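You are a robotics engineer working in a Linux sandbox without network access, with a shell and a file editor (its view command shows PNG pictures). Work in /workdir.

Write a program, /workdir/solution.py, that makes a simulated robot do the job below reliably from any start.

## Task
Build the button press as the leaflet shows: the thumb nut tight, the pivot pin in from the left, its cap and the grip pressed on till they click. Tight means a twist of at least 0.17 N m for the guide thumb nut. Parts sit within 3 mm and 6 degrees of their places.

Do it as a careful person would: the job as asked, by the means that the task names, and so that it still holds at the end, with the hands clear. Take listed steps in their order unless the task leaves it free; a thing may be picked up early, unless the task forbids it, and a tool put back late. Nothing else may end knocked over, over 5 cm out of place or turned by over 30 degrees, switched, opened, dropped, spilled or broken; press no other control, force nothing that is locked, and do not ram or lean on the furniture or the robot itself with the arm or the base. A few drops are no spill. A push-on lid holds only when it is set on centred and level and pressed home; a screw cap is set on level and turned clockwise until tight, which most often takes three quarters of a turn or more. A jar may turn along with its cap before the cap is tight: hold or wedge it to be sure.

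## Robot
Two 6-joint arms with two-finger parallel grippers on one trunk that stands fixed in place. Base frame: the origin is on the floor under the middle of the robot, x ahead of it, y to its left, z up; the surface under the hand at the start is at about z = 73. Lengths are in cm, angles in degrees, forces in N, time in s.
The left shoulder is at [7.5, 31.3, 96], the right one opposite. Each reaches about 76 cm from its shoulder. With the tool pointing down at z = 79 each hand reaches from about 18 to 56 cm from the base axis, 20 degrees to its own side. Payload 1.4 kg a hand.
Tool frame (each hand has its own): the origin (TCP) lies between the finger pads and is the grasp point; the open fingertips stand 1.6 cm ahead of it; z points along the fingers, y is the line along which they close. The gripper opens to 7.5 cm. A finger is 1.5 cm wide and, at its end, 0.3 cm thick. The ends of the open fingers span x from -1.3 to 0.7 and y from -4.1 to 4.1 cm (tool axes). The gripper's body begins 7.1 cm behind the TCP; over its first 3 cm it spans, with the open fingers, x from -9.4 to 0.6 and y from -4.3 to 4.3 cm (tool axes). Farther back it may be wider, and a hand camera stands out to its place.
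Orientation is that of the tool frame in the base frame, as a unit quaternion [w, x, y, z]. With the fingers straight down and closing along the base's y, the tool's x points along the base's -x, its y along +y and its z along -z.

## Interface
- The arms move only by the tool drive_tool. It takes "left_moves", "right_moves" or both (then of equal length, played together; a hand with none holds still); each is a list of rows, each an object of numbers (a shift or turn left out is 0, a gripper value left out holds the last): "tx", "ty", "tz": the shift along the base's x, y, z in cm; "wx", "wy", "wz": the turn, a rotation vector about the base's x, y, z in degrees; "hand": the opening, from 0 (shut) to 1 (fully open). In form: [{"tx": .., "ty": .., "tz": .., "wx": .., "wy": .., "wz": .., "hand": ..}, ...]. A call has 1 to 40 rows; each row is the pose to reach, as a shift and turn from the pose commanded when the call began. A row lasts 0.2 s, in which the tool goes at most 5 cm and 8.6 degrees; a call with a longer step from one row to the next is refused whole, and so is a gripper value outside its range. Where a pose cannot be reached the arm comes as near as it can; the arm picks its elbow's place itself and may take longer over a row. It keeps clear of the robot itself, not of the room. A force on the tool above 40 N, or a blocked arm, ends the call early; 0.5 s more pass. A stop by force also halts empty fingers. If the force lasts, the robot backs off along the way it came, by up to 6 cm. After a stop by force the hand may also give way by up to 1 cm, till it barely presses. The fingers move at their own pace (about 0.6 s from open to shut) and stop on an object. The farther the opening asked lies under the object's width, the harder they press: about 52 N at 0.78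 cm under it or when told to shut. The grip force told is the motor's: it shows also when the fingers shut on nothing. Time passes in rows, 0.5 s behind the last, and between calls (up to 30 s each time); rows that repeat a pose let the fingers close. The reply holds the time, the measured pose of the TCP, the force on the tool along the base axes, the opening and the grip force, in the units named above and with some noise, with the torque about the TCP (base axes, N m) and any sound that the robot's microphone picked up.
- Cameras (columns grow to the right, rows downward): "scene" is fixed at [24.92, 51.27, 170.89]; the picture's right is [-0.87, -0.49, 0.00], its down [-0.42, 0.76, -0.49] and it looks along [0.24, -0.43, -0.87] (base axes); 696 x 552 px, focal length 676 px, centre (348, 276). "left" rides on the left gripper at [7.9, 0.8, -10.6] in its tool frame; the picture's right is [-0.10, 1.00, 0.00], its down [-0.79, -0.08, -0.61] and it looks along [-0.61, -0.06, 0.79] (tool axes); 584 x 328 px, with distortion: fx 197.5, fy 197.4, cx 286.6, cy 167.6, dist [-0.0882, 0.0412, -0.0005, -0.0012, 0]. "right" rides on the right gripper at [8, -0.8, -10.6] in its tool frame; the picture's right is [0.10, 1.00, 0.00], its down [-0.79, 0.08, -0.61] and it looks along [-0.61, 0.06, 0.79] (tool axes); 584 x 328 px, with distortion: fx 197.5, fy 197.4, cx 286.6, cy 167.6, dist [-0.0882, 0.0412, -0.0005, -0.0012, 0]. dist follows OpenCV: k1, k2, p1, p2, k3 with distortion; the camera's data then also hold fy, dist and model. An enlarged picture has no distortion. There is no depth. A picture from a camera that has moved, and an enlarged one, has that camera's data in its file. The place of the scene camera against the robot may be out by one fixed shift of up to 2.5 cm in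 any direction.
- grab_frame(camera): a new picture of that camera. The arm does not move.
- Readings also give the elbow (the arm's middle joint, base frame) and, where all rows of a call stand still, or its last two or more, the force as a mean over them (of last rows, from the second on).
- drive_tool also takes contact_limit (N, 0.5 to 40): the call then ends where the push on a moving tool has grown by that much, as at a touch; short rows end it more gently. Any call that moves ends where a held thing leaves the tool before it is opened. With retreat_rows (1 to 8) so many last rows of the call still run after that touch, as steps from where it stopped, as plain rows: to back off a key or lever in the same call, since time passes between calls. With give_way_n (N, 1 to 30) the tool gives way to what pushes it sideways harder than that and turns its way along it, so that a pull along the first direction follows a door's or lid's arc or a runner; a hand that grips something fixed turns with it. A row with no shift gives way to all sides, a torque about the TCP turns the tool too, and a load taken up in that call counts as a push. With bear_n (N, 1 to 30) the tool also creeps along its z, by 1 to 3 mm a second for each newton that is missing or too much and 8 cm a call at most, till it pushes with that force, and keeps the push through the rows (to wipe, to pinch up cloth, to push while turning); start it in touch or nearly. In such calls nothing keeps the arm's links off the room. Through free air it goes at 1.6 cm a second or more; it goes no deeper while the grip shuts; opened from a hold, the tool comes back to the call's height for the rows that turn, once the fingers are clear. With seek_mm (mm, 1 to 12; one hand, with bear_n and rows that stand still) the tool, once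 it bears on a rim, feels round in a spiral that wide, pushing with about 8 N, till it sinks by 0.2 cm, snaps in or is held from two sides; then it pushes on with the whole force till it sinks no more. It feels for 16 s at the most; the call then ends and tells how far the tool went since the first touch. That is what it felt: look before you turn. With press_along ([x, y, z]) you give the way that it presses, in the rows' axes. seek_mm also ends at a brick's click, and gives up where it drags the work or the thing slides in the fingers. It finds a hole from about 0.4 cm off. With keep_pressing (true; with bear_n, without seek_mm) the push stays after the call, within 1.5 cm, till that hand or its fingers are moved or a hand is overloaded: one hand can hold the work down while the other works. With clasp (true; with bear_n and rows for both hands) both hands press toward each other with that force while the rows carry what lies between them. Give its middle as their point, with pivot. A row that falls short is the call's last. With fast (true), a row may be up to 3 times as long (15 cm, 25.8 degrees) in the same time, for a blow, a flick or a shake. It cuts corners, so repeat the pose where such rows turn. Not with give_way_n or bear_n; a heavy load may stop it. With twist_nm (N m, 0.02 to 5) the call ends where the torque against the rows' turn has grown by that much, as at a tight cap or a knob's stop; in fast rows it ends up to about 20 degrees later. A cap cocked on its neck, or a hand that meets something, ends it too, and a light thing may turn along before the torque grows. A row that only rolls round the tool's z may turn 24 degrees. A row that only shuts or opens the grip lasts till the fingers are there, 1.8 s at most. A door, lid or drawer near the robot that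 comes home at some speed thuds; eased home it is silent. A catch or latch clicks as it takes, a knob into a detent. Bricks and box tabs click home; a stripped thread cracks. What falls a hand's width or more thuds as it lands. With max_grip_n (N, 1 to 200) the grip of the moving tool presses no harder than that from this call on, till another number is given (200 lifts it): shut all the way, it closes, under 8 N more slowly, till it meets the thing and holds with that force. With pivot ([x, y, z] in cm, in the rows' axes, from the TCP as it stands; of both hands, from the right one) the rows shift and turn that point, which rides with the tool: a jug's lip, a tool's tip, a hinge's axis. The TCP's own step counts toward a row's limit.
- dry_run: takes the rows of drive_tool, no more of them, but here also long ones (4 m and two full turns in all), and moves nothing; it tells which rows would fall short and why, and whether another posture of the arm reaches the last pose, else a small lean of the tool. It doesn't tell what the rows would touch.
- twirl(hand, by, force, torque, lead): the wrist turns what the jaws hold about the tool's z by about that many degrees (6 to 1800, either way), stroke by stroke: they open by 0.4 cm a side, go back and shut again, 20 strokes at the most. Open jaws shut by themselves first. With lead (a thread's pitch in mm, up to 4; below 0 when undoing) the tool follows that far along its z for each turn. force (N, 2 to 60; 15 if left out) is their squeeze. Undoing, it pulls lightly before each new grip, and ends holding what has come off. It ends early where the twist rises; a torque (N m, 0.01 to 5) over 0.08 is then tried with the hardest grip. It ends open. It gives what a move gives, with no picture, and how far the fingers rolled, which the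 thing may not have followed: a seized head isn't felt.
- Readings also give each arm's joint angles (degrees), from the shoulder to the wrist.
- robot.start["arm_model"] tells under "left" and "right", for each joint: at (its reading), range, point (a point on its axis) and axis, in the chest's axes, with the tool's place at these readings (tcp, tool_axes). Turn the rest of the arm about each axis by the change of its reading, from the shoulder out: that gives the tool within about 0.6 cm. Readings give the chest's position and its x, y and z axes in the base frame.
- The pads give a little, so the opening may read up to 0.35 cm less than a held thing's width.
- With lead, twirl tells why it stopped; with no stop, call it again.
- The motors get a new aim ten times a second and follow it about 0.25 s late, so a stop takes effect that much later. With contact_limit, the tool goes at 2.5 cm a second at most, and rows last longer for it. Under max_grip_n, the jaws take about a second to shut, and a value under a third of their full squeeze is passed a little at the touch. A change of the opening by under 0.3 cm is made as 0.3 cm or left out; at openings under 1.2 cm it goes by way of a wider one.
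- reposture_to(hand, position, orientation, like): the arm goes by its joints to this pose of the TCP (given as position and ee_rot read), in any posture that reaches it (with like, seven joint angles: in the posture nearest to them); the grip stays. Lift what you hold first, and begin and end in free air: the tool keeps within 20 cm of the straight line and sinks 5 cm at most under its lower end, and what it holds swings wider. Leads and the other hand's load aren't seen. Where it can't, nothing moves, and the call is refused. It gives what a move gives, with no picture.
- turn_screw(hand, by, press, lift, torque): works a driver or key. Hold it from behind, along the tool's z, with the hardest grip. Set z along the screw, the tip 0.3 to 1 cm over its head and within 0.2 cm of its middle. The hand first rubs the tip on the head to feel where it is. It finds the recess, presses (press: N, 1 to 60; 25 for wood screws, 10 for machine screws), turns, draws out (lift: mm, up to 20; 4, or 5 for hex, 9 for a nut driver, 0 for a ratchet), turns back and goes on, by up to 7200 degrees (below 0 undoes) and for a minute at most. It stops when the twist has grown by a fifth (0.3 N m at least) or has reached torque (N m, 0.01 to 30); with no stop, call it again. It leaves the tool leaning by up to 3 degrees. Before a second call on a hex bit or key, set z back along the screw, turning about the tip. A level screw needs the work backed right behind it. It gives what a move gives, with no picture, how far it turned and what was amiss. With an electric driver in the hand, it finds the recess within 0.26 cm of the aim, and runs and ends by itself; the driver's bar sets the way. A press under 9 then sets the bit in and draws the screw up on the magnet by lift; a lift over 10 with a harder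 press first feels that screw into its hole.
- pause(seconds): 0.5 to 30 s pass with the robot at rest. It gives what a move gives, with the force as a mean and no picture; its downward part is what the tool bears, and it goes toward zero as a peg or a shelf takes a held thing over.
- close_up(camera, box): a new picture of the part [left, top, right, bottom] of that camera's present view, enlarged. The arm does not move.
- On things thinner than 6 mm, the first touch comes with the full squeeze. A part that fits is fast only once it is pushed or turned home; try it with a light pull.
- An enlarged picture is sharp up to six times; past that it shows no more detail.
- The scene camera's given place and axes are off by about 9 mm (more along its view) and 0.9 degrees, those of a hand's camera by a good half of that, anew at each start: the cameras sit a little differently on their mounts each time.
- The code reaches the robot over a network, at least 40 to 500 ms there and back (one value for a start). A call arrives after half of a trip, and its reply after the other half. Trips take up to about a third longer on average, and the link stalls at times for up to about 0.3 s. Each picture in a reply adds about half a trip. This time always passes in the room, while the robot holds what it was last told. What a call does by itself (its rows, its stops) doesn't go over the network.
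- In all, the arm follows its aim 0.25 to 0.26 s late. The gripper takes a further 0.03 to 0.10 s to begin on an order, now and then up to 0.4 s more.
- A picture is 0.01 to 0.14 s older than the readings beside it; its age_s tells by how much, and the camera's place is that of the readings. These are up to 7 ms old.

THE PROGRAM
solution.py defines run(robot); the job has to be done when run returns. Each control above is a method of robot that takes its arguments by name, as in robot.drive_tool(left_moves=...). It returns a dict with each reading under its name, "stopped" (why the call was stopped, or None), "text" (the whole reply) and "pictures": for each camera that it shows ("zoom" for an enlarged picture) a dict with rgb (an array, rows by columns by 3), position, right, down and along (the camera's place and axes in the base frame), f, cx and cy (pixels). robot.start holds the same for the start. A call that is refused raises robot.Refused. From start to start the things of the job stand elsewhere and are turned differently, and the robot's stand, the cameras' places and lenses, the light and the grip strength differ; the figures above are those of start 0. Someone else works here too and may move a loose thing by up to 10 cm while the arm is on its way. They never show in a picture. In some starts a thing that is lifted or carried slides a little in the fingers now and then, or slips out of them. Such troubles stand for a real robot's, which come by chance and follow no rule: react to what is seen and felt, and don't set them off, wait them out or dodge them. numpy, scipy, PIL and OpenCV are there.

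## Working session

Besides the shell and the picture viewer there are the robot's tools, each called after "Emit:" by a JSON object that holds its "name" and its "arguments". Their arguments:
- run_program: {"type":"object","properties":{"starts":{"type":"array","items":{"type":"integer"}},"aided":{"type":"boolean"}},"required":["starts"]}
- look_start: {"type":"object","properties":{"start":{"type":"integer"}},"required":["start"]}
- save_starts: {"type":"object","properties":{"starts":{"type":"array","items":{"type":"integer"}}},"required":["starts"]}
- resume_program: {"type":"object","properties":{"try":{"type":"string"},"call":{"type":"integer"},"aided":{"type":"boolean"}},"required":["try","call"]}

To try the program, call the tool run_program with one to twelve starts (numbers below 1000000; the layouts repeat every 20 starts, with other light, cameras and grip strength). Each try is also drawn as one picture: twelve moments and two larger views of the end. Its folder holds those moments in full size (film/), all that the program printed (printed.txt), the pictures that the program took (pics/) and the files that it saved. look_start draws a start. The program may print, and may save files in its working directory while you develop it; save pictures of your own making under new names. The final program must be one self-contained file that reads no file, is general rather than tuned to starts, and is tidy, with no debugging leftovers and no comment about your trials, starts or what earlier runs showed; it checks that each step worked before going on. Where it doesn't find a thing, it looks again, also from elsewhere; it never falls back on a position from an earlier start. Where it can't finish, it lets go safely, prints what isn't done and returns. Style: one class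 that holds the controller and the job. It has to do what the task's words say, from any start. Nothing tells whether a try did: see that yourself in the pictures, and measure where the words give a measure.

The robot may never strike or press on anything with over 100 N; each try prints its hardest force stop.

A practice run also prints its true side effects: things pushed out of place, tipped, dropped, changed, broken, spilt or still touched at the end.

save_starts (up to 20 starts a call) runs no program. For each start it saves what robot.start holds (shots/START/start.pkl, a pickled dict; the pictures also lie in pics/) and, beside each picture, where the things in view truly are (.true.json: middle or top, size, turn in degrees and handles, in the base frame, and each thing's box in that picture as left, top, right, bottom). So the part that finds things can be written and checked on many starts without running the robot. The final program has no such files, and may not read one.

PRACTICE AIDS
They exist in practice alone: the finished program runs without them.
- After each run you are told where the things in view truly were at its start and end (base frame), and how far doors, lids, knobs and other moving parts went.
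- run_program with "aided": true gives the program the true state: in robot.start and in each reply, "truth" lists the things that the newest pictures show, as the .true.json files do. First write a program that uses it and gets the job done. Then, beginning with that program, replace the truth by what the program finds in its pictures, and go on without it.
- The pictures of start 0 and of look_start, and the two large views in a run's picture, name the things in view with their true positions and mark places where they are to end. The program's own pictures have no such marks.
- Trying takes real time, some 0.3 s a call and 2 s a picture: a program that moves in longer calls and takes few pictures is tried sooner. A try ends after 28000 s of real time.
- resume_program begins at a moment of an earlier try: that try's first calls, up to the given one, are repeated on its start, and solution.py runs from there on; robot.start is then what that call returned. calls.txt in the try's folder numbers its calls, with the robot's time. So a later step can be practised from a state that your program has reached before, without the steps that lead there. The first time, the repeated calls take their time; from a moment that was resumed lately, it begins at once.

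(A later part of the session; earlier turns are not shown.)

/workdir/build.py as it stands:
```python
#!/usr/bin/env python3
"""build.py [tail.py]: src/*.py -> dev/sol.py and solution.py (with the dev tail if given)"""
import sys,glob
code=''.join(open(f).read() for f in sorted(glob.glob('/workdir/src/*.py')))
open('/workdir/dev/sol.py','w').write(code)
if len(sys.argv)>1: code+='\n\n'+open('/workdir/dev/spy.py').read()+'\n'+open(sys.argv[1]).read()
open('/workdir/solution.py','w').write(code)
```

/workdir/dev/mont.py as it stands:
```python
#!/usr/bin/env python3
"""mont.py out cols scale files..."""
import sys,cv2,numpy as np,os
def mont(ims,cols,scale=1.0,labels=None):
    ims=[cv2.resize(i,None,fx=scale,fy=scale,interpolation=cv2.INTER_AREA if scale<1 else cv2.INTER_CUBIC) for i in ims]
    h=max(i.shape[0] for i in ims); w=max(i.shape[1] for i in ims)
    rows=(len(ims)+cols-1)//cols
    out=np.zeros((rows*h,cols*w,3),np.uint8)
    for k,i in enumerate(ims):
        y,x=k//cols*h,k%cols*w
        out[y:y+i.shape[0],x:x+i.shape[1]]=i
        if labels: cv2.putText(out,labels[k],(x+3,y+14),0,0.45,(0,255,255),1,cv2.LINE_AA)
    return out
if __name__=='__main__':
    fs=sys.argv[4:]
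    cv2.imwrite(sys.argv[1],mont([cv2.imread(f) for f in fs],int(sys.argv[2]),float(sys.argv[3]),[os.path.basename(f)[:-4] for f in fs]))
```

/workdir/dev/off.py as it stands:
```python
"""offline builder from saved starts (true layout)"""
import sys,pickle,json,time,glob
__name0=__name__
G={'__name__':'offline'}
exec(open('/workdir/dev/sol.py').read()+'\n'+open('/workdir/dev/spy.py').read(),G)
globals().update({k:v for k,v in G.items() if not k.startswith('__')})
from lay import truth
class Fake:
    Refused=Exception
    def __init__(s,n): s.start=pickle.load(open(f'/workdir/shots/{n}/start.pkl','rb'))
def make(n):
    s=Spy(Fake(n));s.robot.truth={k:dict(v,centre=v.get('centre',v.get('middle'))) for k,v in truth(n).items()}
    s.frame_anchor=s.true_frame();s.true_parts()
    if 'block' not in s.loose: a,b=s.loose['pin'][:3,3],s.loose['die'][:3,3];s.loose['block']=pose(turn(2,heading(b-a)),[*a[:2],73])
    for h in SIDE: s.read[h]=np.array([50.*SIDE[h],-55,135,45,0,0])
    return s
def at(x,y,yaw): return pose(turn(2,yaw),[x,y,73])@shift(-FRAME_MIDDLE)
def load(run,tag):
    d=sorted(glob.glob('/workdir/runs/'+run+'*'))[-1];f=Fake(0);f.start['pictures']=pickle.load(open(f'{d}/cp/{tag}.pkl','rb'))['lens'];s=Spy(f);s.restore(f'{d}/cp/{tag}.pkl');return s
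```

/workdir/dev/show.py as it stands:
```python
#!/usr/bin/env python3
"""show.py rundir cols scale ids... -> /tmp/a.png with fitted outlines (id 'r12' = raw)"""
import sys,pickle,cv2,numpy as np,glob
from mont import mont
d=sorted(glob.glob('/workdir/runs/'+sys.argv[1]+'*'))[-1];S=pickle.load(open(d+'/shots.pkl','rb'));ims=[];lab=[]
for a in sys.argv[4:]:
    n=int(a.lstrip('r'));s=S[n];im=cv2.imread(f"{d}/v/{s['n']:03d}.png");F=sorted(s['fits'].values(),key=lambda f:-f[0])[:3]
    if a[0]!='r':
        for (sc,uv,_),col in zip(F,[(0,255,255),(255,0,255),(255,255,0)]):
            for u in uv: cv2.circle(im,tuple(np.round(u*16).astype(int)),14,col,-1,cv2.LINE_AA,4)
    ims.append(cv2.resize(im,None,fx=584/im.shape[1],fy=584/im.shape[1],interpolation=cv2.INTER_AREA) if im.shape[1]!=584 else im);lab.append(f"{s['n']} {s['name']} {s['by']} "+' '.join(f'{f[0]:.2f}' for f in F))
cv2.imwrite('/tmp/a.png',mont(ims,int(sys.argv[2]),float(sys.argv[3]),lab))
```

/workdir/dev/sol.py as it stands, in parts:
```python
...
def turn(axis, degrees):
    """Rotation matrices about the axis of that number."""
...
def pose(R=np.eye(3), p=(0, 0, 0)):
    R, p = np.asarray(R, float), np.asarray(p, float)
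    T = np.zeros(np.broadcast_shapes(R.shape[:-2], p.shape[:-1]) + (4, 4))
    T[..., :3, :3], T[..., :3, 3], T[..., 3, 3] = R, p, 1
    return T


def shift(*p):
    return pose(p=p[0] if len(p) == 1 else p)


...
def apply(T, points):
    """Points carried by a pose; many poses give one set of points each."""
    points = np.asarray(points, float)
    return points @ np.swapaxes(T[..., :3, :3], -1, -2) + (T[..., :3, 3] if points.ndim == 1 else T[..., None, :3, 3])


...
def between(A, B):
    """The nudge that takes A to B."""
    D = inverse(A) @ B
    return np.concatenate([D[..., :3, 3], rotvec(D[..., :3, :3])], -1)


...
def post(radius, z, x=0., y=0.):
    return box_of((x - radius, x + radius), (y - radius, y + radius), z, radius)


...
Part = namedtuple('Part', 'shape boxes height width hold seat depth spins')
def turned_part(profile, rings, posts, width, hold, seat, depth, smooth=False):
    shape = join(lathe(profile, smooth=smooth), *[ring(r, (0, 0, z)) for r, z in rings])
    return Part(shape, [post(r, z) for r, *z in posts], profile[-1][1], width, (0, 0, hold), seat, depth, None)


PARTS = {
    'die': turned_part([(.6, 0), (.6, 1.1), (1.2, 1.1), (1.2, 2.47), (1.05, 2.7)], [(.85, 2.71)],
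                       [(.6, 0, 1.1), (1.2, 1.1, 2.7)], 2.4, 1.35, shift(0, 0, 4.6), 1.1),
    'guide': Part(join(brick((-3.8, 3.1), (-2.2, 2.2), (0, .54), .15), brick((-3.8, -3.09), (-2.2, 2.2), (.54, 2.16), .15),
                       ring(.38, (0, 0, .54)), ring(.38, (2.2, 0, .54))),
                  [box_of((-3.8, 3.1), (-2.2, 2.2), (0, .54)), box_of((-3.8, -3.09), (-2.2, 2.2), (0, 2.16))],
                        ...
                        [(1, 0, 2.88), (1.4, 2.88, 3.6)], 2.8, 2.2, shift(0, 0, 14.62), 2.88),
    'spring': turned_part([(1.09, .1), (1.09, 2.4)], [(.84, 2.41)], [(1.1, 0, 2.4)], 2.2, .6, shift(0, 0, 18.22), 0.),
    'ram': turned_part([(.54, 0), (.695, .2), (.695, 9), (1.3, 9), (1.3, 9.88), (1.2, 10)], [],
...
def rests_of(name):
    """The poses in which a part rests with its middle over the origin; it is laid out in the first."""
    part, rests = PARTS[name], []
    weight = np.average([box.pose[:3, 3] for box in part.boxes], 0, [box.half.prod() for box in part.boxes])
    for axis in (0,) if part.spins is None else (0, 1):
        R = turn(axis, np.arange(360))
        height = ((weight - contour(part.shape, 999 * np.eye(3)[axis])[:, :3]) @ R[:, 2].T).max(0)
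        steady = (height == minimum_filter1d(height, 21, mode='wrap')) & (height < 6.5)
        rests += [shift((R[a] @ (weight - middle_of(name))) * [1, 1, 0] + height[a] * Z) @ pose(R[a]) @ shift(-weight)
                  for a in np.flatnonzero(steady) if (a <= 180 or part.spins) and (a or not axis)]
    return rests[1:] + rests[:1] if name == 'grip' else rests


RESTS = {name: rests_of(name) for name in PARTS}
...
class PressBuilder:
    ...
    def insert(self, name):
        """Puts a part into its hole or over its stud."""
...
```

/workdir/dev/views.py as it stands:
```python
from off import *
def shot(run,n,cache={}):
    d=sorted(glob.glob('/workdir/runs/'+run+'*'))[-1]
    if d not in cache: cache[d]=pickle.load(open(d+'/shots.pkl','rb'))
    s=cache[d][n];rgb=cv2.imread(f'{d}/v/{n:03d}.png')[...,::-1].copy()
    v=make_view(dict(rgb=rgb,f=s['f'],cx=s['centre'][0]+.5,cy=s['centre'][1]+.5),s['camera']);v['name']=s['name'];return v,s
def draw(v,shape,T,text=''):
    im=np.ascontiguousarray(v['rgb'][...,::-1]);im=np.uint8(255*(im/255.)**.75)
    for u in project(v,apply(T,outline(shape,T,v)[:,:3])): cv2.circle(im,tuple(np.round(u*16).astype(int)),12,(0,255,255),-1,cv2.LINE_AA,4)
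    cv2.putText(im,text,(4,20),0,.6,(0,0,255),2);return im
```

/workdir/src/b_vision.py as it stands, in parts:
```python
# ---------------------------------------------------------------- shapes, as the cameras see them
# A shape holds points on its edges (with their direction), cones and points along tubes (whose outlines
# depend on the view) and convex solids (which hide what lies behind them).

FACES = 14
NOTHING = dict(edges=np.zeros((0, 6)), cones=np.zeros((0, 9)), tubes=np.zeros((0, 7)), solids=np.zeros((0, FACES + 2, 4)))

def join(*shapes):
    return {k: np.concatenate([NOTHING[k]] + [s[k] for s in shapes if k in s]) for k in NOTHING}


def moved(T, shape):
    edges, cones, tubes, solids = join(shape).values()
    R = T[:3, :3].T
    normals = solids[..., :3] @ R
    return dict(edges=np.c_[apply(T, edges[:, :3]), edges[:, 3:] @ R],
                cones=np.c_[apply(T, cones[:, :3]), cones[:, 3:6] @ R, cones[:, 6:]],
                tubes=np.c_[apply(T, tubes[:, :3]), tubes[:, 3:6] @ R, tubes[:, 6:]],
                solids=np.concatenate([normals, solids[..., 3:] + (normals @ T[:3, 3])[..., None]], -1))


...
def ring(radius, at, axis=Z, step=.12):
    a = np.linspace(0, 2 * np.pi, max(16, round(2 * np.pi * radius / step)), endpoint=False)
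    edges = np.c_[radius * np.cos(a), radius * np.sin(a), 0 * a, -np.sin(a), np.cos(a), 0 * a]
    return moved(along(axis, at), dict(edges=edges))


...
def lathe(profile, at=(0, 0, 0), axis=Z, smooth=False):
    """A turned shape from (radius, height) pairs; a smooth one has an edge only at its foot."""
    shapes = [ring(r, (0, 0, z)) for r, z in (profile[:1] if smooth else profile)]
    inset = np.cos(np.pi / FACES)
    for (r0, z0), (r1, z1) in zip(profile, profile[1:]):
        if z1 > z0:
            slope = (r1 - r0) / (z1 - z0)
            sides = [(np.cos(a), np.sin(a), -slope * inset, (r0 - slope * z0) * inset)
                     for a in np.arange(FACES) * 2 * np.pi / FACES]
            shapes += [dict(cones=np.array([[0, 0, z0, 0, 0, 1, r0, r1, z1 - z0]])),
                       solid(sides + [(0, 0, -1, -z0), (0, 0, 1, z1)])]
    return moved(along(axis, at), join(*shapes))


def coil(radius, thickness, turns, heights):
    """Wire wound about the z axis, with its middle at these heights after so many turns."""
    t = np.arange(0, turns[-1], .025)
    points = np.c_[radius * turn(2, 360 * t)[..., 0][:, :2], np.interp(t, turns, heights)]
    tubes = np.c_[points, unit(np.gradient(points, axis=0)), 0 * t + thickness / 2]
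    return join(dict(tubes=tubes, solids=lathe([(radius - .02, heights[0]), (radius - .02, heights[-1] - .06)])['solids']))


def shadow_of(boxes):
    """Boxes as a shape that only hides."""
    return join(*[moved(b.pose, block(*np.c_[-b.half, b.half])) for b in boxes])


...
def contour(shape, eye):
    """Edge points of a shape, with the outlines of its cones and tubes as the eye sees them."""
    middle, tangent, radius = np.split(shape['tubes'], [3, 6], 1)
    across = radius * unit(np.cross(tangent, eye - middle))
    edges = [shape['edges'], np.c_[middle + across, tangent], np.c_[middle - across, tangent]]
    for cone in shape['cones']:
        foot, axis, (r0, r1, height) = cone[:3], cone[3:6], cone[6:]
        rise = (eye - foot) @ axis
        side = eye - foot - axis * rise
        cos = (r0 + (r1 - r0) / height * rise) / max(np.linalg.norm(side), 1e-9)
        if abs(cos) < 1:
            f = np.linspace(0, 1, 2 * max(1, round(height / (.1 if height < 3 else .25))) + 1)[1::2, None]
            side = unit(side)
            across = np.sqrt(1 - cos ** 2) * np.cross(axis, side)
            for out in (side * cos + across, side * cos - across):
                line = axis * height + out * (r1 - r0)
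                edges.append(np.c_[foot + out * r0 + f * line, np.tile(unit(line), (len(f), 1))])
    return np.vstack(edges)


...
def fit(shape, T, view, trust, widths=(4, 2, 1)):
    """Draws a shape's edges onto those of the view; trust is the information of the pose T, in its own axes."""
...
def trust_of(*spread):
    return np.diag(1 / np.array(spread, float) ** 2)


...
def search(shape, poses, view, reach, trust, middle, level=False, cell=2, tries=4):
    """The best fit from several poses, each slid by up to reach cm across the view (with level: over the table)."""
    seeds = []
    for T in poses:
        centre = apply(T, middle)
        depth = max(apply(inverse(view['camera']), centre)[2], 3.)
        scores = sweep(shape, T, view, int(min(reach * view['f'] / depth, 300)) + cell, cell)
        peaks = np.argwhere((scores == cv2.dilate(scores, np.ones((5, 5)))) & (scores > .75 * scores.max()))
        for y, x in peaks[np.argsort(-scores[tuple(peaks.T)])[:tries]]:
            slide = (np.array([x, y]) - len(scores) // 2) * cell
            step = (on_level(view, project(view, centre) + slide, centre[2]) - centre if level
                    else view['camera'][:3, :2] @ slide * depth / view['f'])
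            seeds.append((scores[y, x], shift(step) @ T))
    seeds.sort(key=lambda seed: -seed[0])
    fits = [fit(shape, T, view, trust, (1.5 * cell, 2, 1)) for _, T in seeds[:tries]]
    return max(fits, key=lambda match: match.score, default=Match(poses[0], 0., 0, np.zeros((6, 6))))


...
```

View /tmp/a.png

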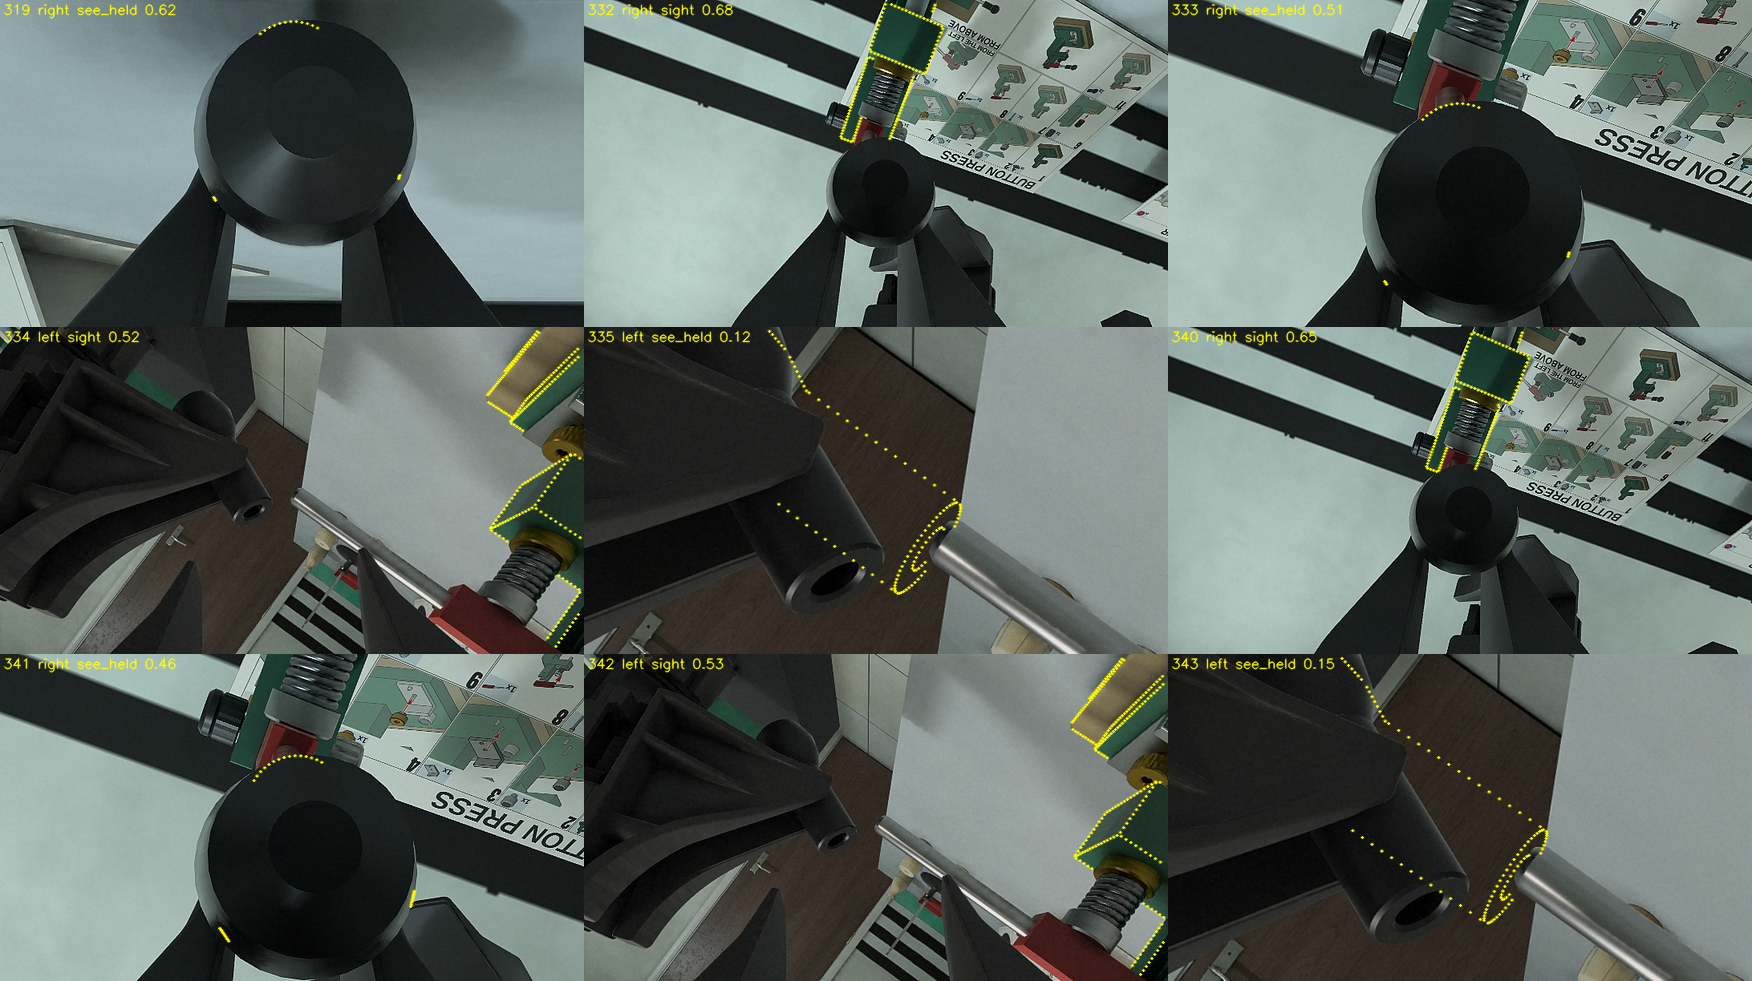

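```bash
cd /workdir; grep -v "^   v\|drag\|settle" runs/040_start5/log.txt | cut -c1-200 | head -40; for s in 0 3 5 12; do echo == $s; tail -n 12 runs/040_start$s/printed.txt | cut -c1-400; done; cd dev; python - <<'E'
from off import *
for n in RESTS: print(n,[(np.round(T[:3,2],2).tolist(),round(float(T[2,3]),2)) for T in RESTS[n]])
E
```

```text
[#4 t=11 real=10 cpu=3] find_frame [] None
[#72 t=70 real=142 cpu=62] survey 40 pics; sought ['die', 'guide', 'nut', 'bush', 'spring', 'ram', 'lever', 'pin', 'cap', 'grip', 'block'] errors {} frame [ 63.48  -9.8  -14.41] ([63.6, -10.0], -15.0,
[#73 t=70 real=143 cpu=62] CHECKPOINT ready call 73
[#73 t=70 real=144 cpu=63] plan lever right 0 [ 47.32 -52.57]
[#85 t=149 real=155 cpu=64] take right lever True gap 1.59 [26. 45. 96. 40.  0. 60.]
   ! #86 drive_tool stopped in row 7 (right hand): the held thing left the tool; the commanded pose is now the measured one ['stopped in row 7 (right hand): the held thing left the tool; the commanded
[#86 t=152 real=158 cpu=64] forget ['lever'] None
[#86 t=152 real=158 cpu=64] CHECKPOINT fail_travel_86 call 86
[#86 t=152 real=158 cpu=64] set_down TROUBLE the lever slipped out of the right hand
[#86 t=152 real=158 cpu=64] recover [Lost('the lever slipped out of the right hand')] None
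[#106 t=178 real=189 cpu=78] inspect_loose ['lever'] None
[#106 t=178 real=189 cpu=78] survey 17 pics; sought ['lever'] errors {} frame [ 63.48  -9.8  -14.41] ([63.6, -10.0], -15.0, 0)
[#106 t=178 real=189 cpu=78] CHECKPOINT fail_plan_106 call 106
[#106 t=178 real=189 cpu=78] recover [Trouble('there is no way to take the lever')] None
[#120 t=190 real=204 cpu=82] survey 13 pics; sought [] errors {} frame [ 63.48  -9.8  -14.41] ([63.6, -10.0], -15.0, 0)
[#120 t=190 real=205 cpu=82] CHECKPOINT fail_plan_120 call 120
[#120 t=190 real=205 cpu=82] recover [Trouble('there is no way to take the lever')] None
[#133 t=190 real=216 cpu=86] survey 13 pics; sought [] errors {} frame [ 63.48  -9.8  -14.41] ([63.6, -10.0], -15.0, 0)
[#133 t=190 real=217 cpu=86] CHECKPOINT fail_plan_133 call 133
[#133 t=190 real=217 cpu=86] recover [Trouble('there is no way to take the lever')] None
[#146 t=190 real=227 cpu=90] survey 13 pics; sought [] errors {} frame [ 63.48  -9.8  -14.41] ([63.6, -10.0], -15.0, 0)
[#146 t=190 real=228 cpu=90] CHECKPOINT fail_plan_146 call 146
[#146 t=190 real=228 cpu=90] recover [Trouble('there is no way to take the lever')] None
[#159 t=190 real=238 cpu=93] survey 13 pics; sought [] errors {} frame [ 63.48  -9.8  -14.41] ([63.6, -10.0], -15.0, 0)
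[#159 t=190 real=239 cpu=94] CHECKPOINT fail_plan_159 call 159
[#159 t=190 real=239 cpu=94] recover [Trouble('there is no way to take the lever')] None
[#172 t=190 real=249 cpu=97] survey 13 pics; sought [] errors {} frame [ 63.48  -9.8  -14.41] ([63.6, -10.0], -15.0, 0)
[#172 t=190 real=250 cpu=98] CHECKPOINT fail_plan_172 call 172
[#172 t=190 real=250 cpu=98] recover [Trouble('there is no way to take the lever')] None
[#185 t=190 real=260 cpu=101] survey 13 pics; sought [] errors {} frame [ 63.48  -9.8  -14.41] ([63.6, -10.0], -15.0, 0)
[#185 t=190 real=261 cpu=101] CHECKPOINT fail_plan_185 call 185
Traceback (most recent call last):
  File "solution.py", line 2167, in bring_home
    self.clear_away(hindering[0], [box for T in frames[::-2] for box in boxes_at(T, FRAME_BOXES[:1])])
    ~~~~~~~~~~~~~~~^^^^^^^^^^^^^^^^^^^^^^^^^^^^^^^^^^^^^^^^^^^^^^^^^^^^^^^^^^^^^^^^^^^^^^^^^^^^^^^^^^^
  File "solution.py", line 2147, in clear_away
    hand, grasp, place = self.plan(name, SIDE, 0, keep_off)
                         ~~~~~~~~~^^^^^^^^^^^^^^^^^^^^^^^^^
  File "solution.py", line 2490, in <lambda>
    if base: setattr(Spy,name,lambda s,*a,**k: fn(s,lambda:base(s,*a,**k),*a,**k))
== 0
trying again, as the spring is not at its place
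trying again, as the spring could not be taken
trying again, as there is no way to take the spring
trying again, as there is no way to take the spring
trying again, as there is no way to take the spring
Stopped, as there is no way to take the spring. Not done: spring, ram, lever, pin, cap, grip
== 3
trying again, as the cap is not fast
trying again, as the grip is not at its place
trying again, as the grip does not go in
trying again, as the grip does not go in
CRASH solution.py", line 2399, in persist
    self.recover(trouble)
    ~~~~~~~~~~~~^^^^^^^^^
  File "solution.py", line 2564, in recover
    if s.troubles>PATIENCE: raise RuntimeError('too many troubles')
                            ^^^^^^^^^^^^^^^^^^^^^^^^^^^^^^^^^^^^^^^
RuntimeError: too many troubles

== 5
trying again, as there is no way to take the lever
trying again, as there is no way to take the lever
trying again, as there is no way to take the lever
trying again, as there is no way to take the lever
CRASH ution.py", line 2171, in bring_home
    self.recover(trouble)
    ~~~~~~~~~~~~^^^^^^^^^
  File "solution.py", line 2564, in recover
    if s.troubles>PATIENCE: raise RuntimeError('too many troubles')
                            ^^^^^^^^^^^^^^^^^^^^^^^^^^^^^^^^^^^^^^^
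RuntimeError: too many troubles

== 12
trying again, as the spring is not at its place
trying again, as the spring is nowhere to be seen
trying again, as the spring is nowhere to be seen
trying again, as the spring could not be taken
trying again, as the spring could not be taken
Stopped, as the spring could not be taken. Not done: spring, ram, lever, pin, cap, grip
die [([0.0, 0.0, 1.0], 0.0), ([0.0, -1.0, 0.0], 1.2), ([0.0, -0.0, -1.0], 2.71)]
guide [([0.0, 0.0, 1.0], 0.0), ([0.0, -1.0, 0.0], 2.2), ([0.0, -0.0, -1.0], 2.16), ([0.0, 1.0, -0.0], 2.2), ([0.26, 0.0, -0.97], 1.32), ([-1.0, 0.0, -0.0], 3.8)]
nut [([0.0, 0.0, 1.0], 0.01), ([0.0, -0.77, 0.64], 0.49), ([0.0, -1.0, 0.0], 1.26), ([0.0, -0.0, -1.0], 1.91)]
bush [([0.0, 0.0, 1.0], 0.01), ([0.0, -0.99, 0.14], 0.99), ([0.0, -0.0, -1.0], 3.61)]
spring [([0.0, 0.0, 1.0], -0.1), ([0.0, -1.0, 0.0], 1.09), ([0.0, -0.0, -1.0], 2.41)]
ram [([0.0, 0.0, 1.0], 0.0), ([0.0, -1.0, 0.07], 0.68), ([0.0, -0.0, -1.0], 10.0)]
lever [([0.0, 0.0, 1.0], 0.0), ([0.0, -0.0, -1.0], 2.0), ([1.0, 0.0, 0.0], 0.8), ([0.0, 0.0, -1.0], 2.0), ([-1.0, 0.0, -0.0], 0.8)]
pin [([0.0, -0.99, 0.12], 0.39), ([0.0, -0.0, -1.0], 6.4)]
cap [([0.0, 0.0, 1.0], 0.01), ([0.0, -1.0, 0.0], 1.01), ([0.0, -0.0, -1.0], 1.71)]
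grip [([0.0, -1.0, 0.09], 1.15), ([0.0, -0.0, -1.0], 7.15), ([0.0, 0.0, 1.0], 0.01)]
block [([0.0, 0.0, 1.0], 0.0), ([0.0, -1.0, 0.0], 3.0), ([0.0, -0.0, -1.0], 3.2), ([0.0, 1.0, -0.0], 3.0), ([0.0, 0.0, -1.0], 3.2)]
```

```bash
cd /workdir; python - <<'E'
import re,collections
for r in ['040_start0','040_start3','040_start12']:
    print(r);step=None;hand=None;D=collections.OrderedDict()
    for l in open(f'runs/{r}/log.txt'):
        m=re.search(r'take (\w+) (\w+) True',l)
        if m: hand,step=m.groups();key=(step,hand,len(D));D[key]=([],[])
        m=re.search(r'v(\d+) (\w+) held (\w+) ([\d.]+) \[([^\]]*)\]',l)
        if m and step:
            import numpy as np
            d=np.linalg.norm([float(x) for x in m.group(5).split()])
            D[key][m.group(2)!=hand].append(f"{m.group(4)[1:]}{'' if m.group(3)=='True' else 'F'}"+(f'({d:.1f})' if d>.2 else ''))
    for k,(a,b) in D.items(): print(' ',k[:2],'own',*a[:9],'| helper',*b[:9])
E
```

```text
040_start0
  ('lever', 'right') own .79 .65 | helper
  ('guide', 'right') own .62 | helper .80
  ('die', 'left') own .00F | helper .54
  ('guide', 'right') own .75 .70 .68 | helper .64 .69
  ('nut', 'right') own .00F .00F | helper .58 .66 .72
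  ('bush', 'left') own .72 | helper .67 .55
  ('spring', 'right') own .43 .49 .46(0.4) | helper .47 .62(0.5) .58(0.6)
040_start3
  ('die', 'right') own .00F .68 | helper .49
  ('guide', 'right') own .84 .00F .70 | helper .68 .66
  ('nut', 'right') own .67 .63 .83 | helper .44 .55
  ('bush', 'right') own .78 .51 | helper .62
  ('spring', 'right') own .50 .52 | helper .51(0.4) .51(0.3) .69
  ('ram', 'left') own .61 .66 .59 .63 | helper .67 .63 .66(0.2) .68 .71
  ('lever', 'right') own .71 .69 .71 .73 | helper .65 .63 .67 .65 .68
  ('pin', 'left') own .71 .74 .75 .77 .72 .67 | helper .56 .55 .55 .57 .55 .56 .64
  ('cap', 'right') own .61 .59 .57 .48 .46 .62(2.3) | helper .48(0.5) .48 .00F .00F .00F
  ('grip', 'right') own .52 .51F .53F .51F .70F .46F .76 | helper .10F .12F .13F .12F .11F .15F
  ('grip', 'right') own .66 .63 .61 .64 .66 .62 .65 .62 .64 | helper .56 .62 .61 .59 .62 .63 .55 .56 .60
  ('grip', 'right') own .55(0.4) .60F .57 .49(0.2) .55F .62 .49F .51 .58 | helper
040_start12
  ('bush', 'right') own .57 .51(0.3) | helper
  ('cap', 'right') own .61(0.2) | helper .78
  ('die', 'left') own .00F | helper .51
  ('guide', 'right') own .49 .69(0.7) | helper
  ('guide', 'right') own .57 .58 .58 .61 .59 .53 | helper .52(0.3) .57 .54 .54 .56
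  ('nut', 'right') own .49 .68 | helper .53
  ('bush', 'right') own .61 .57 | helper .60 .67 .44(0.2)
  ('spring', 'left') own .43 .49 | helper .39F .43(0.2)
```

```bash
cd /workdir; sed -n '/STEP cap/,/press True/p' runs/040_start3/log.txt | head -50 | cut -c1-150; cd dev; python show.py 040_start3 3 1 $(grep -B3 -A1 "held True 0.62 \[" ../runs/040_start3/log.txt | grep -o "v2[56][0-9]" | tr -d v | head -5) 270
```

```text
[#617 t=1002 real=914 cpu=77] STEP cap
[#617 t=1002 real=914 cpu=77] plan cap right 20 None
   v248 cap loose 0.52 [ 0.44 -0.05 -0.55]
   settle in 3
   v249 cap loose 0.54 [ 0.26 -0.2  -0.07]
   settle in 3
   v250 right held True 0.64 [-0.02 -0.17  0.04] [-0.91  0.02  0.01]
[#632 t=1020 real=923 cpu=78] take right cap True gap 1.85 [ -1.  40. 102.  18.   0.   0.]
   v251 right frame ok 0.68 [ 0.01  0.01  0.    0.   -0.    0.  ]
   v252 right held True 0.61 [ 0.04 -0.    0.06] [0.   0.25 0.1 ]
   v253 left frame ok 0.49 [ 0.01  0.   -0.01 -0.01 -0.01 -0.01]
   v254 left held True 0.48 [ 0.36 -0.06  0.41] [0.04 0.56 0.02]
   settle in 4
   v255 right frame ok 0.68 [ 0.01 -0.    0.   -0.   -0.   -0.  ]
   v256 right held True 0.59 [-0.02  0.   -0.03] [-0.05 -0.05 -0.01]
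   v257 left frame ok 0.49 [ 0.   -0.   -0.   -0.   -0.   -0.01]
   v258 left held True 0.48 [ 0.03 -0.    0.04] [ 0.01  0.18 -0.02]
   settle in 4
   v259 left frame ok 0.66 [ 0.    0.   -0.   -0.    0.   -0.01]
   settle in 4
   v260 right frame ok 0.65 [ 0.01  0.   -0.   -0.   -0.   -0.  ]
   v261 right held True 0.57 [-0.01  0.   -0.02] [ 0.   -0.03 -0.02]
   v262 left frame ok 0.68 [-0.   -0.    0.    0.    0.    0.01]
   v263 left held False 0.00 [0. 0. 0.] [0. 0. 0.]
   settle in 4
   v264 right frame ok 0.66 [ 0.01 -0.   -0.    0.   -0.   -0.  ]
   v265 right held True 0.48 [-0.01 -0.    0.01] [0.01 0.04 0.  ]
   v266 left frame ok 0.66 [-0. -0.  0.  0.  0.  0.]
   v267 left held False 0.00 [0. 0. 0.] [0. 0. 0.]
   settle in 4
   v268 right frame ok 0.66 [ 0.  0.  0.  0. -0.  0.]
   v269 right held True 0.46 [-0.02  0.01  0.01] [0.02 0.04 0.03]
   v270 left frame ok 0.68 [-0. -0.  0.  0.  0.  0.]
   v271 left held False 0.00 [0. 0. 0.] [0. 0. 0.]
   settle in 4
   #689 rock [ 0.17 -0.1   0.88] -> [ 0.29 -0.05  0.51 -0.04  0.5  -0.48] [-2.  -0.4  0.8]
[#689 t=1069 real=997 cpu=80] enter ['right'] None
   #690 lower [ 0.29 -0.05  0.51] -> [ 0.27 -0.2   0.11 -0.08  0.27 -0.66] [ 1.7  6.5 -0.9]
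[#690 t=1071 real=1001 cpu=80] lower ['right'] True
   press True l at [-4.08  5.5  22.8 ] q [-27.  37.  94. -20. -58. -17.] maxlead [3.5 0.  1.4 3.  1.3 0.2] r at [ 4.18  5.39 22.15] q [ -3.  49.  75. 
[#722 t=1117 real=1062 cpu=84] STEP cap
   v281 right frame ok 0.65 [ 0. -0. -0. -0. -0. -0.]
[#726 t=1125 real=1066 cpu=85] see_seated ['cap'] 0.04042703828405436
   v283 right frame ok 0.67 [ 0. -0. -0. -0. -0. -0.]
   v284 right frame ok 0.64 [ 0. -0.  0.  0. -0. -0.]
   settle in 6
   v285 right frame ok 0.63 [ 0.  0.  0.  0. -0.  0.]
[#740 t=1140 real=1079 cpu=86] snap_cap [] False
[#740 t=1140 real=1079 cpu=86] TROUBLE cap the cap is not fast
[#740 t=1140 real=1079 cpu=86] recover [Trouble('the cap is not fast')] None
```

View /tmp/a.png

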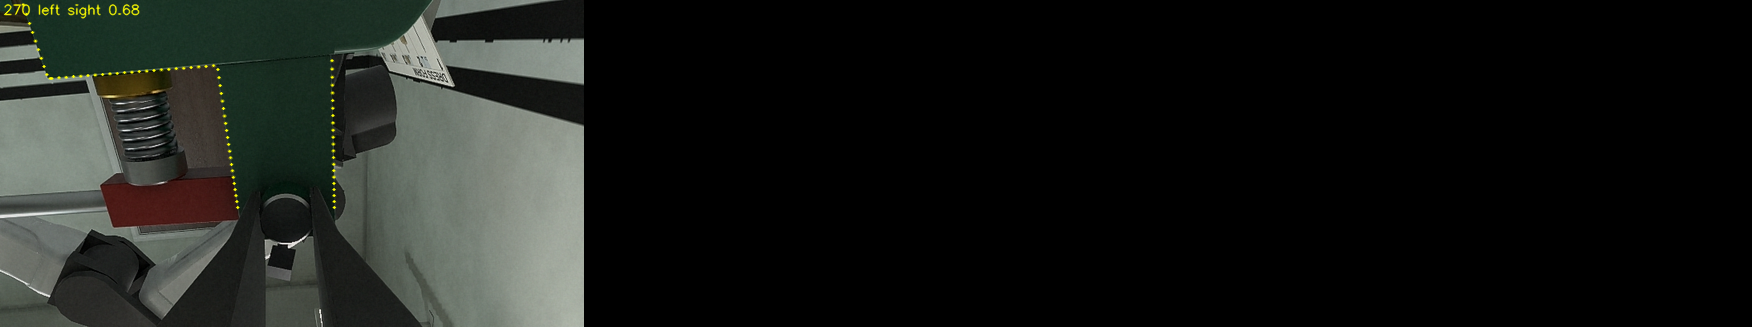

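```bash
cd /workdir; cp -r src /tmp/src_040; cat > /tmp/e1.py <<'E'
import sys;sys.path.insert(0,'/workdir/dev');from ed import *
sub('''# A shape holds points on its edges (with their direction), cones and points along tubes (whose outlines
# depend on the view) and convex solids (which hide what lies behind them).
''','''# A shape holds points on its edges (with their direction), on rims (with the normals to both sides), cones and
# points along tubes (these three show only as outlines) and convex solids (which hide what lies behind them).
''')
sub('''NOTHING = dict(edges=np.zeros((0, 6)), cones=np.zeros((0, 9)), tubes=np.zeros((0, 7)), solids=np.zeros((0, FACES + 2, 4)))''',
'''NOTHING = dict(edges=np.zeros((0, 6)), rims=np.zeros((0, 4, 3)), cones=np.zeros((0, 9)), tubes=np.zeros((0, 7)),
               solids=np.zeros((0, FACES + 2, 4)))''')
sub('''    edges, cones, tubes, solids = join(shape).values()''','''    edges, rims, cones, tubes, solids = join(shape).values()''')
sub('''    return dict(edges=np.c_[apply(T, edges[:, :3]), edges[:, 3:] @ R],
''','''    return dict(edges=np.c_[apply(T, edges[:, :3]), edges[:, 3:] @ R], rims=rims @ R + np.outer([1, 0, 0, 0], T[:3, 3]),
''')
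sub('''    """A turned shape from (radius, height) pairs; a smooth one has an edge only at its foot."""
    shapes = [ring(r, (0, 0, z)) for r, z in (profile[:1] if smooth else profile)]
''','''    """A turned shape from (radius, height) pairs; a smooth one has an edge only at its foot, and rims elsewhere."""
    shapes = [ring(r, (0, 0, z)) for r, z in profile]
    runs = np.diff([*profile, (0, profile[-1][1])], axis=0)
    for i in range(1, len(profile)) if smooth else ():
        points, tangents = np.split(shapes[i]['edges'], 2, 1)
        normals = [rise * np.cross(tangents, Z) - run * Z for run, rise in runs[i - 1:i + 1]]
        shapes[i] = dict(rims=np.stack([points, tangents, *normals], 1))
''')
sub('''    """Edge points of a shape, with the outlines of its cones and tubes as the eye sees them."""
''','''    """Edge points of a shape, with its outlines as the eye sees them."""
    rims = shape['rims']
    rims = rims[(rims[:, 2:] * (eye - rims[:, :1])).sum(2).prod(1) < 0]
''')
sub('''    edges = [shape['edges'], np.c_[middle + across, tangent]''','''    edges = [shape['edges'], rims[:, :2].reshape(-1, 6), np.c_[middle + across, tangent]''')
sub('''def shadow_of(boxes):''','''def variants(shape):
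    """The ways in which a shape may show: a coil's wire may begin anywhere around its axis."""
    return [moved(pose(turn(2, a)), shape) for a in range(0, 360, 60)] if len(shape['tubes']) else [shape]


def shadow_of(boxes):''')
sub('''    seeds = []
    for T in poses:
''','''    seeds, shapes = [], variants(shape)
    for T, shape in product(poses, shapes):
''')
sub('''            seeds.append((scores[y, x], shift(step) @ T))''','''            seeds.append((scores[y, x], shape, shift(step) @ T))''')
sub('''    fits = [fit(shape, T, view, trust, (1.5 * cell, 2, 1)) for _, T in seeds[:tries]]''',
'''    fits = [fit(shape, T, view, trust, (1.5 * cell, 2, 1)) for _, shape, T in seeds[:tries + len(shapes) - 1]]''')
sub('''    'spring': turned_part([(1.09, .1), (1.09, 2.4)], [(.84, 2.41)], [(1.1, 0, 2.4)], 2.2, .6, shift(0, 0, 18.22), 0.),''',
'''    'spring': Part(coil(.97, .26, [0, .55, 6.45, 7], [.11, .13, 2.27, 2.29]), [post(1.1, (0, 2.4))],
                   2.4, 2.2, (0, 0, .6), shift(0, 0, 18.22), 0., None),''')
sub('''    return rests[1:] + rests[:1] if name == 'grip' else rests
''','''    if name in ('lever', 'spring'):  # these are the same when turned over
        return [rest for rest in rests if rest[[0, 2], 2].min() > -.5]
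    return rests[1:] + rests[:1] if name == 'grip' else rests
''')
E
python /tmp/e1.py && python build.py && cd dev && export OMP_NUM_THREADS=1 OPENBLAS_NUM_THREADS=1 && cat > t18.py <<'E'
from views import *
from mont import mont
for n in ('spring','lever','cap','grip'): print(n,[(np.round(T[:3,2],2).tolist(),round(float(T[2,3]),2)) for T in RESTS[n]])
ims=[]
for n,name,hand in [(319,'grip','right'),(333,'grip','right'),(252,'cap','right'),(250,'cap','right'),(254,'cap','right'),(335,'grip','right')]:
    v,s=shot('040_start3',n)
    if n in(333,335): T=shot('040_start3',n-1 if n==333 else 333)[1]['camera']@shot('040_start3',319)[1]['held'][hand][1] if n==333 else shot('040_start3',333)[1]['camera']@shot('040_start3',319)[1]['held'][hand][1]
    elif n==254: T=shot('040_start3',252)[1]['camera']@s['held'][hand][1]
    else: T=v['camera']@s['held'][hand][1]
    m=search(PARTS[name].shape,[T],v,.6,trust_of(.3,.3,.3,3,3,3),PARTS[name].hold);print(n,m.score,m.count,between(T,m.pose))
    ims.append(draw(v,PARTS[name].shape,m.pose,f'{n} {m.score:.2f}'))
cv2.imwrite('/tmp/a.png',mont(ims,3,1,['']*6))
E
python t18.py
```

```text
spring [([0.0, -0.05, 1.0], 0.02), ([0.0, -1.0, 0.0], 1.1)]
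lever [([0.0, 0.0, 1.0], 0.0), ([1.0, 0.0, 0.0], 0.8)]
cap [([0.0, 0.0, 1.0], 0.01), ([0.0, -1.0, 0.0], 1.01), ([0.0, -0.0, -1.0], 1.71)]
grip [([0.0, -1.0, 0.09], 1.15), ([0.0, -0.0, -1.0], 7.2), ([0.0, 0.0, 1.0], 0.01)]
319 0.8305916955571598 81 [-0.08  0.11  0.21 -0.77  1.25  0.01]
333 0.7607356259411695 76 [-0.1   0.11  0.21 -1.17  0.79  0.  ]
252 0.48912095602525074 131 [-0.19 -0.01  0.15 -0.1   0.38  0.01]
250 0.5540898290802723 131 [-0.33  0.04  0.24 -0.43  1.33 -0.02]
254 0.4447134046168964 149 [-0.31  0.18  0.56 -1.01 -1.4  -0.04]
335 0.3759642191745356 174 [-0.28  0.2   0.22 -0.47 -0.44  0.  ]
```

View /tmp/a.png

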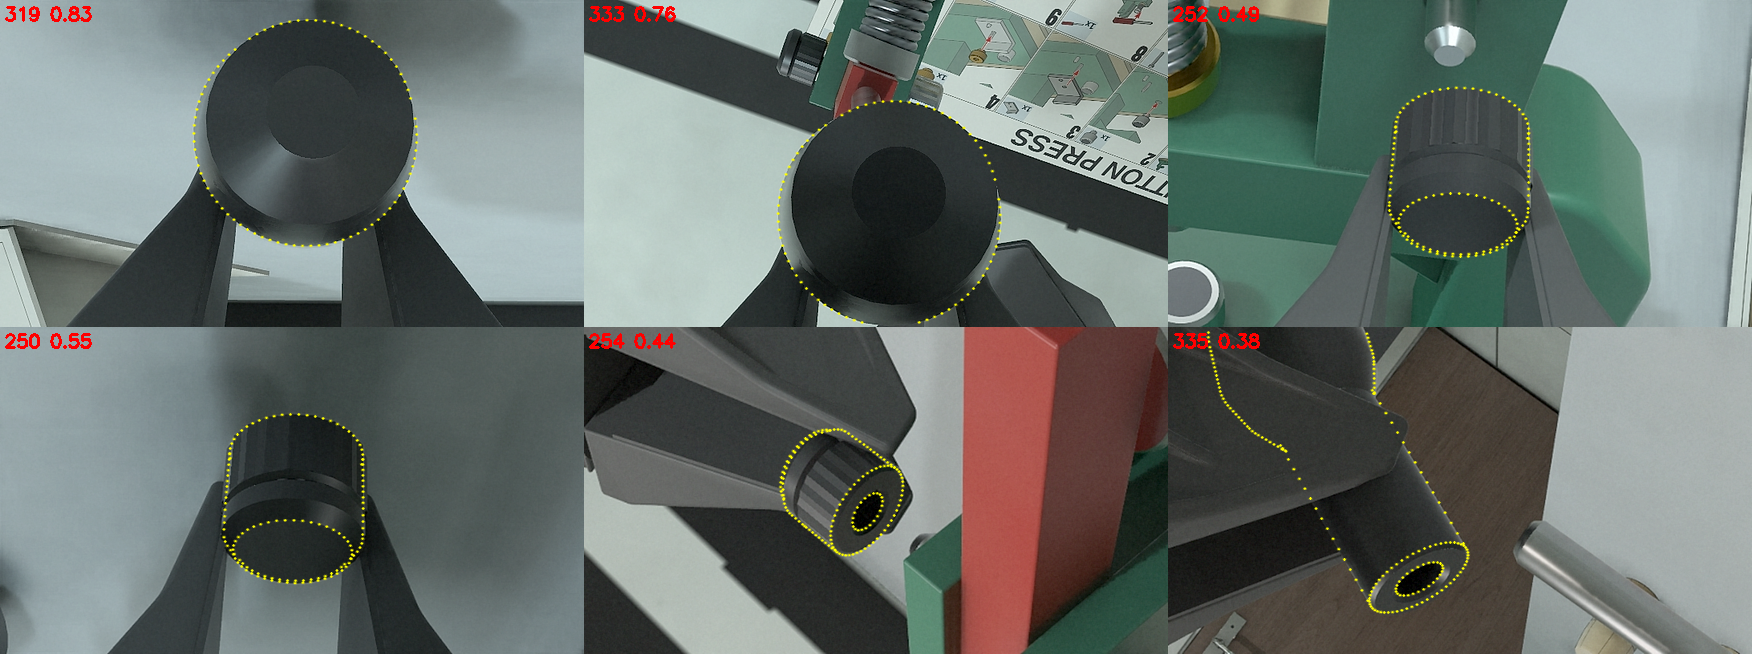

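```bash
cd /workdir; sed -n '/STEP ram/,/DONE ram/p' runs/040_start3/log.txt | cut -c1-150 | head -60; grep -n "^ *4\(1[89]\|2[0-9]\|3[0-2]\)\b" runs/040_start3/calls.txt | cut -c1-330
```

```text
[#394 t=756 real=669 cpu=58] STEP ram
[#394 t=756 real=669 cpu=58] plan ram left 50 None
   v159 ram loose 0.64 [ 0.2   0.03 -0.3 ]
   v160 ram loose 0.66 [-0.04  0.03  0.03]
   v161 left held True 0.69 [-0.06  0.04 -0.02] [-0.88  0.41 -0.12]
[#406 t=773 real=678 cpu=59] take left ram True gap 2.48 [-10.  23. 125. -14.  -0.  -0.]
   v162 left frame ok 0.62 [ 0.   -0.    0.03  0.    0.03 -0.01]
   v163 left held True 0.61 [0.03 0.   0.02] [-0.02 -0.12  0.  ]
   v164 right frame ok 0.65 [-0.01  0.01 -0.   -0.    0.    0.01]
   v165 right held True 0.67 [ 0.12  0.1  -0.08] [ 0.5  -0.6   0.03]
   settle in 4
   v166 left frame ok 0.67 [ 0.01  0.    0.01  0.    0.01 -0.01]
   v167 left held True 0.66 [-0.01 -0.01  0.01] [-0.04  0.09  0.02]
   v168 right frame ok 0.64 [-0.  0.  0.  0.  0.  0.]
   v169 right held True 0.63 [ 0.02  0.02 -0.02] [ 0.09 -0.09  0.01]
   settle in 4
   #427 put_ram [-0.03 -0.01  9.64] -> [-0.05 -0.28  5.52  0.32  1.34 -0.66] [-1.7  2.7  4.9]
   v170 left frame ok 0.61 [ 0.  0.  0.  0. -0. -0.]
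   v171 left held True 0.59 [0.1  0.07 0.02] [ 0.47 -0.64  0.  ]
   v172 right frame ok 0.65 [-0.  0. -0. -0.  0.  0.]
   v173 right held True 0.66 [-0.18 -0.15  0.05] [-0.54  0.65 -0.01]
   settle in 4
   v174 left frame ok 0.62 [ 0.01  0.    0.   -0.   -0.01 -0.  ]
   v175 left held True 0.63 [-0.02  0.   -0.01] [-0.01  0.15  0.01]
   v176 right frame ok 0.64 [-0.  0. -0.  0.  0.  0.]
   v177 right held True 0.68 [-0.   -0.    0.02] [ 0.07 -0.07  0.  ]
   settle in 4
   #446 put_ram [0.12 0.11 7.35] -> [-0.22 -0.14  4.88  0.06  0.85 -0.16] [ 1.8 -1.9 -4.2]
   #447 lower [-0.22 -0.14  4.88] -> [ 0.    0.09  0.27 -0.24 -0.05  0.09] [ 2.4 -2.1 -5.8]
[#447 t=808 real=727 cpu=61] lower ['left'] True
   v178 left frame ok 0.69 [-0.01 -0.   -0.    0.    0.    0.01]
[#455 t=820 real=736 cpu=62] see_seated ['ram'] 0.19929432609939113
[#455 t=820 real=736 cpu=62] DONE ram (array([ 0.03,  0.03, 16.7 ]), 0, 106.0)
418:418 787.9 s drive_tool
419:419 787.9 s close_up
420:420 788.1 s close_up
421:421 788.2 s close_up
422:422 788.4 s close_up
423:423 789.3 s drive_tool
424:424 790.0 s drive_tool
425:425 790.8 s drive_tool
426:426 791.6 s drive_tool
427:427 793.4 s drive_tool
428:428 793.4 s close_up
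429:429 793.6 s close_up
430:430 793.8 s close_up
431:431 794.0 s close_up
432:432 795.6 s drive_tool
```

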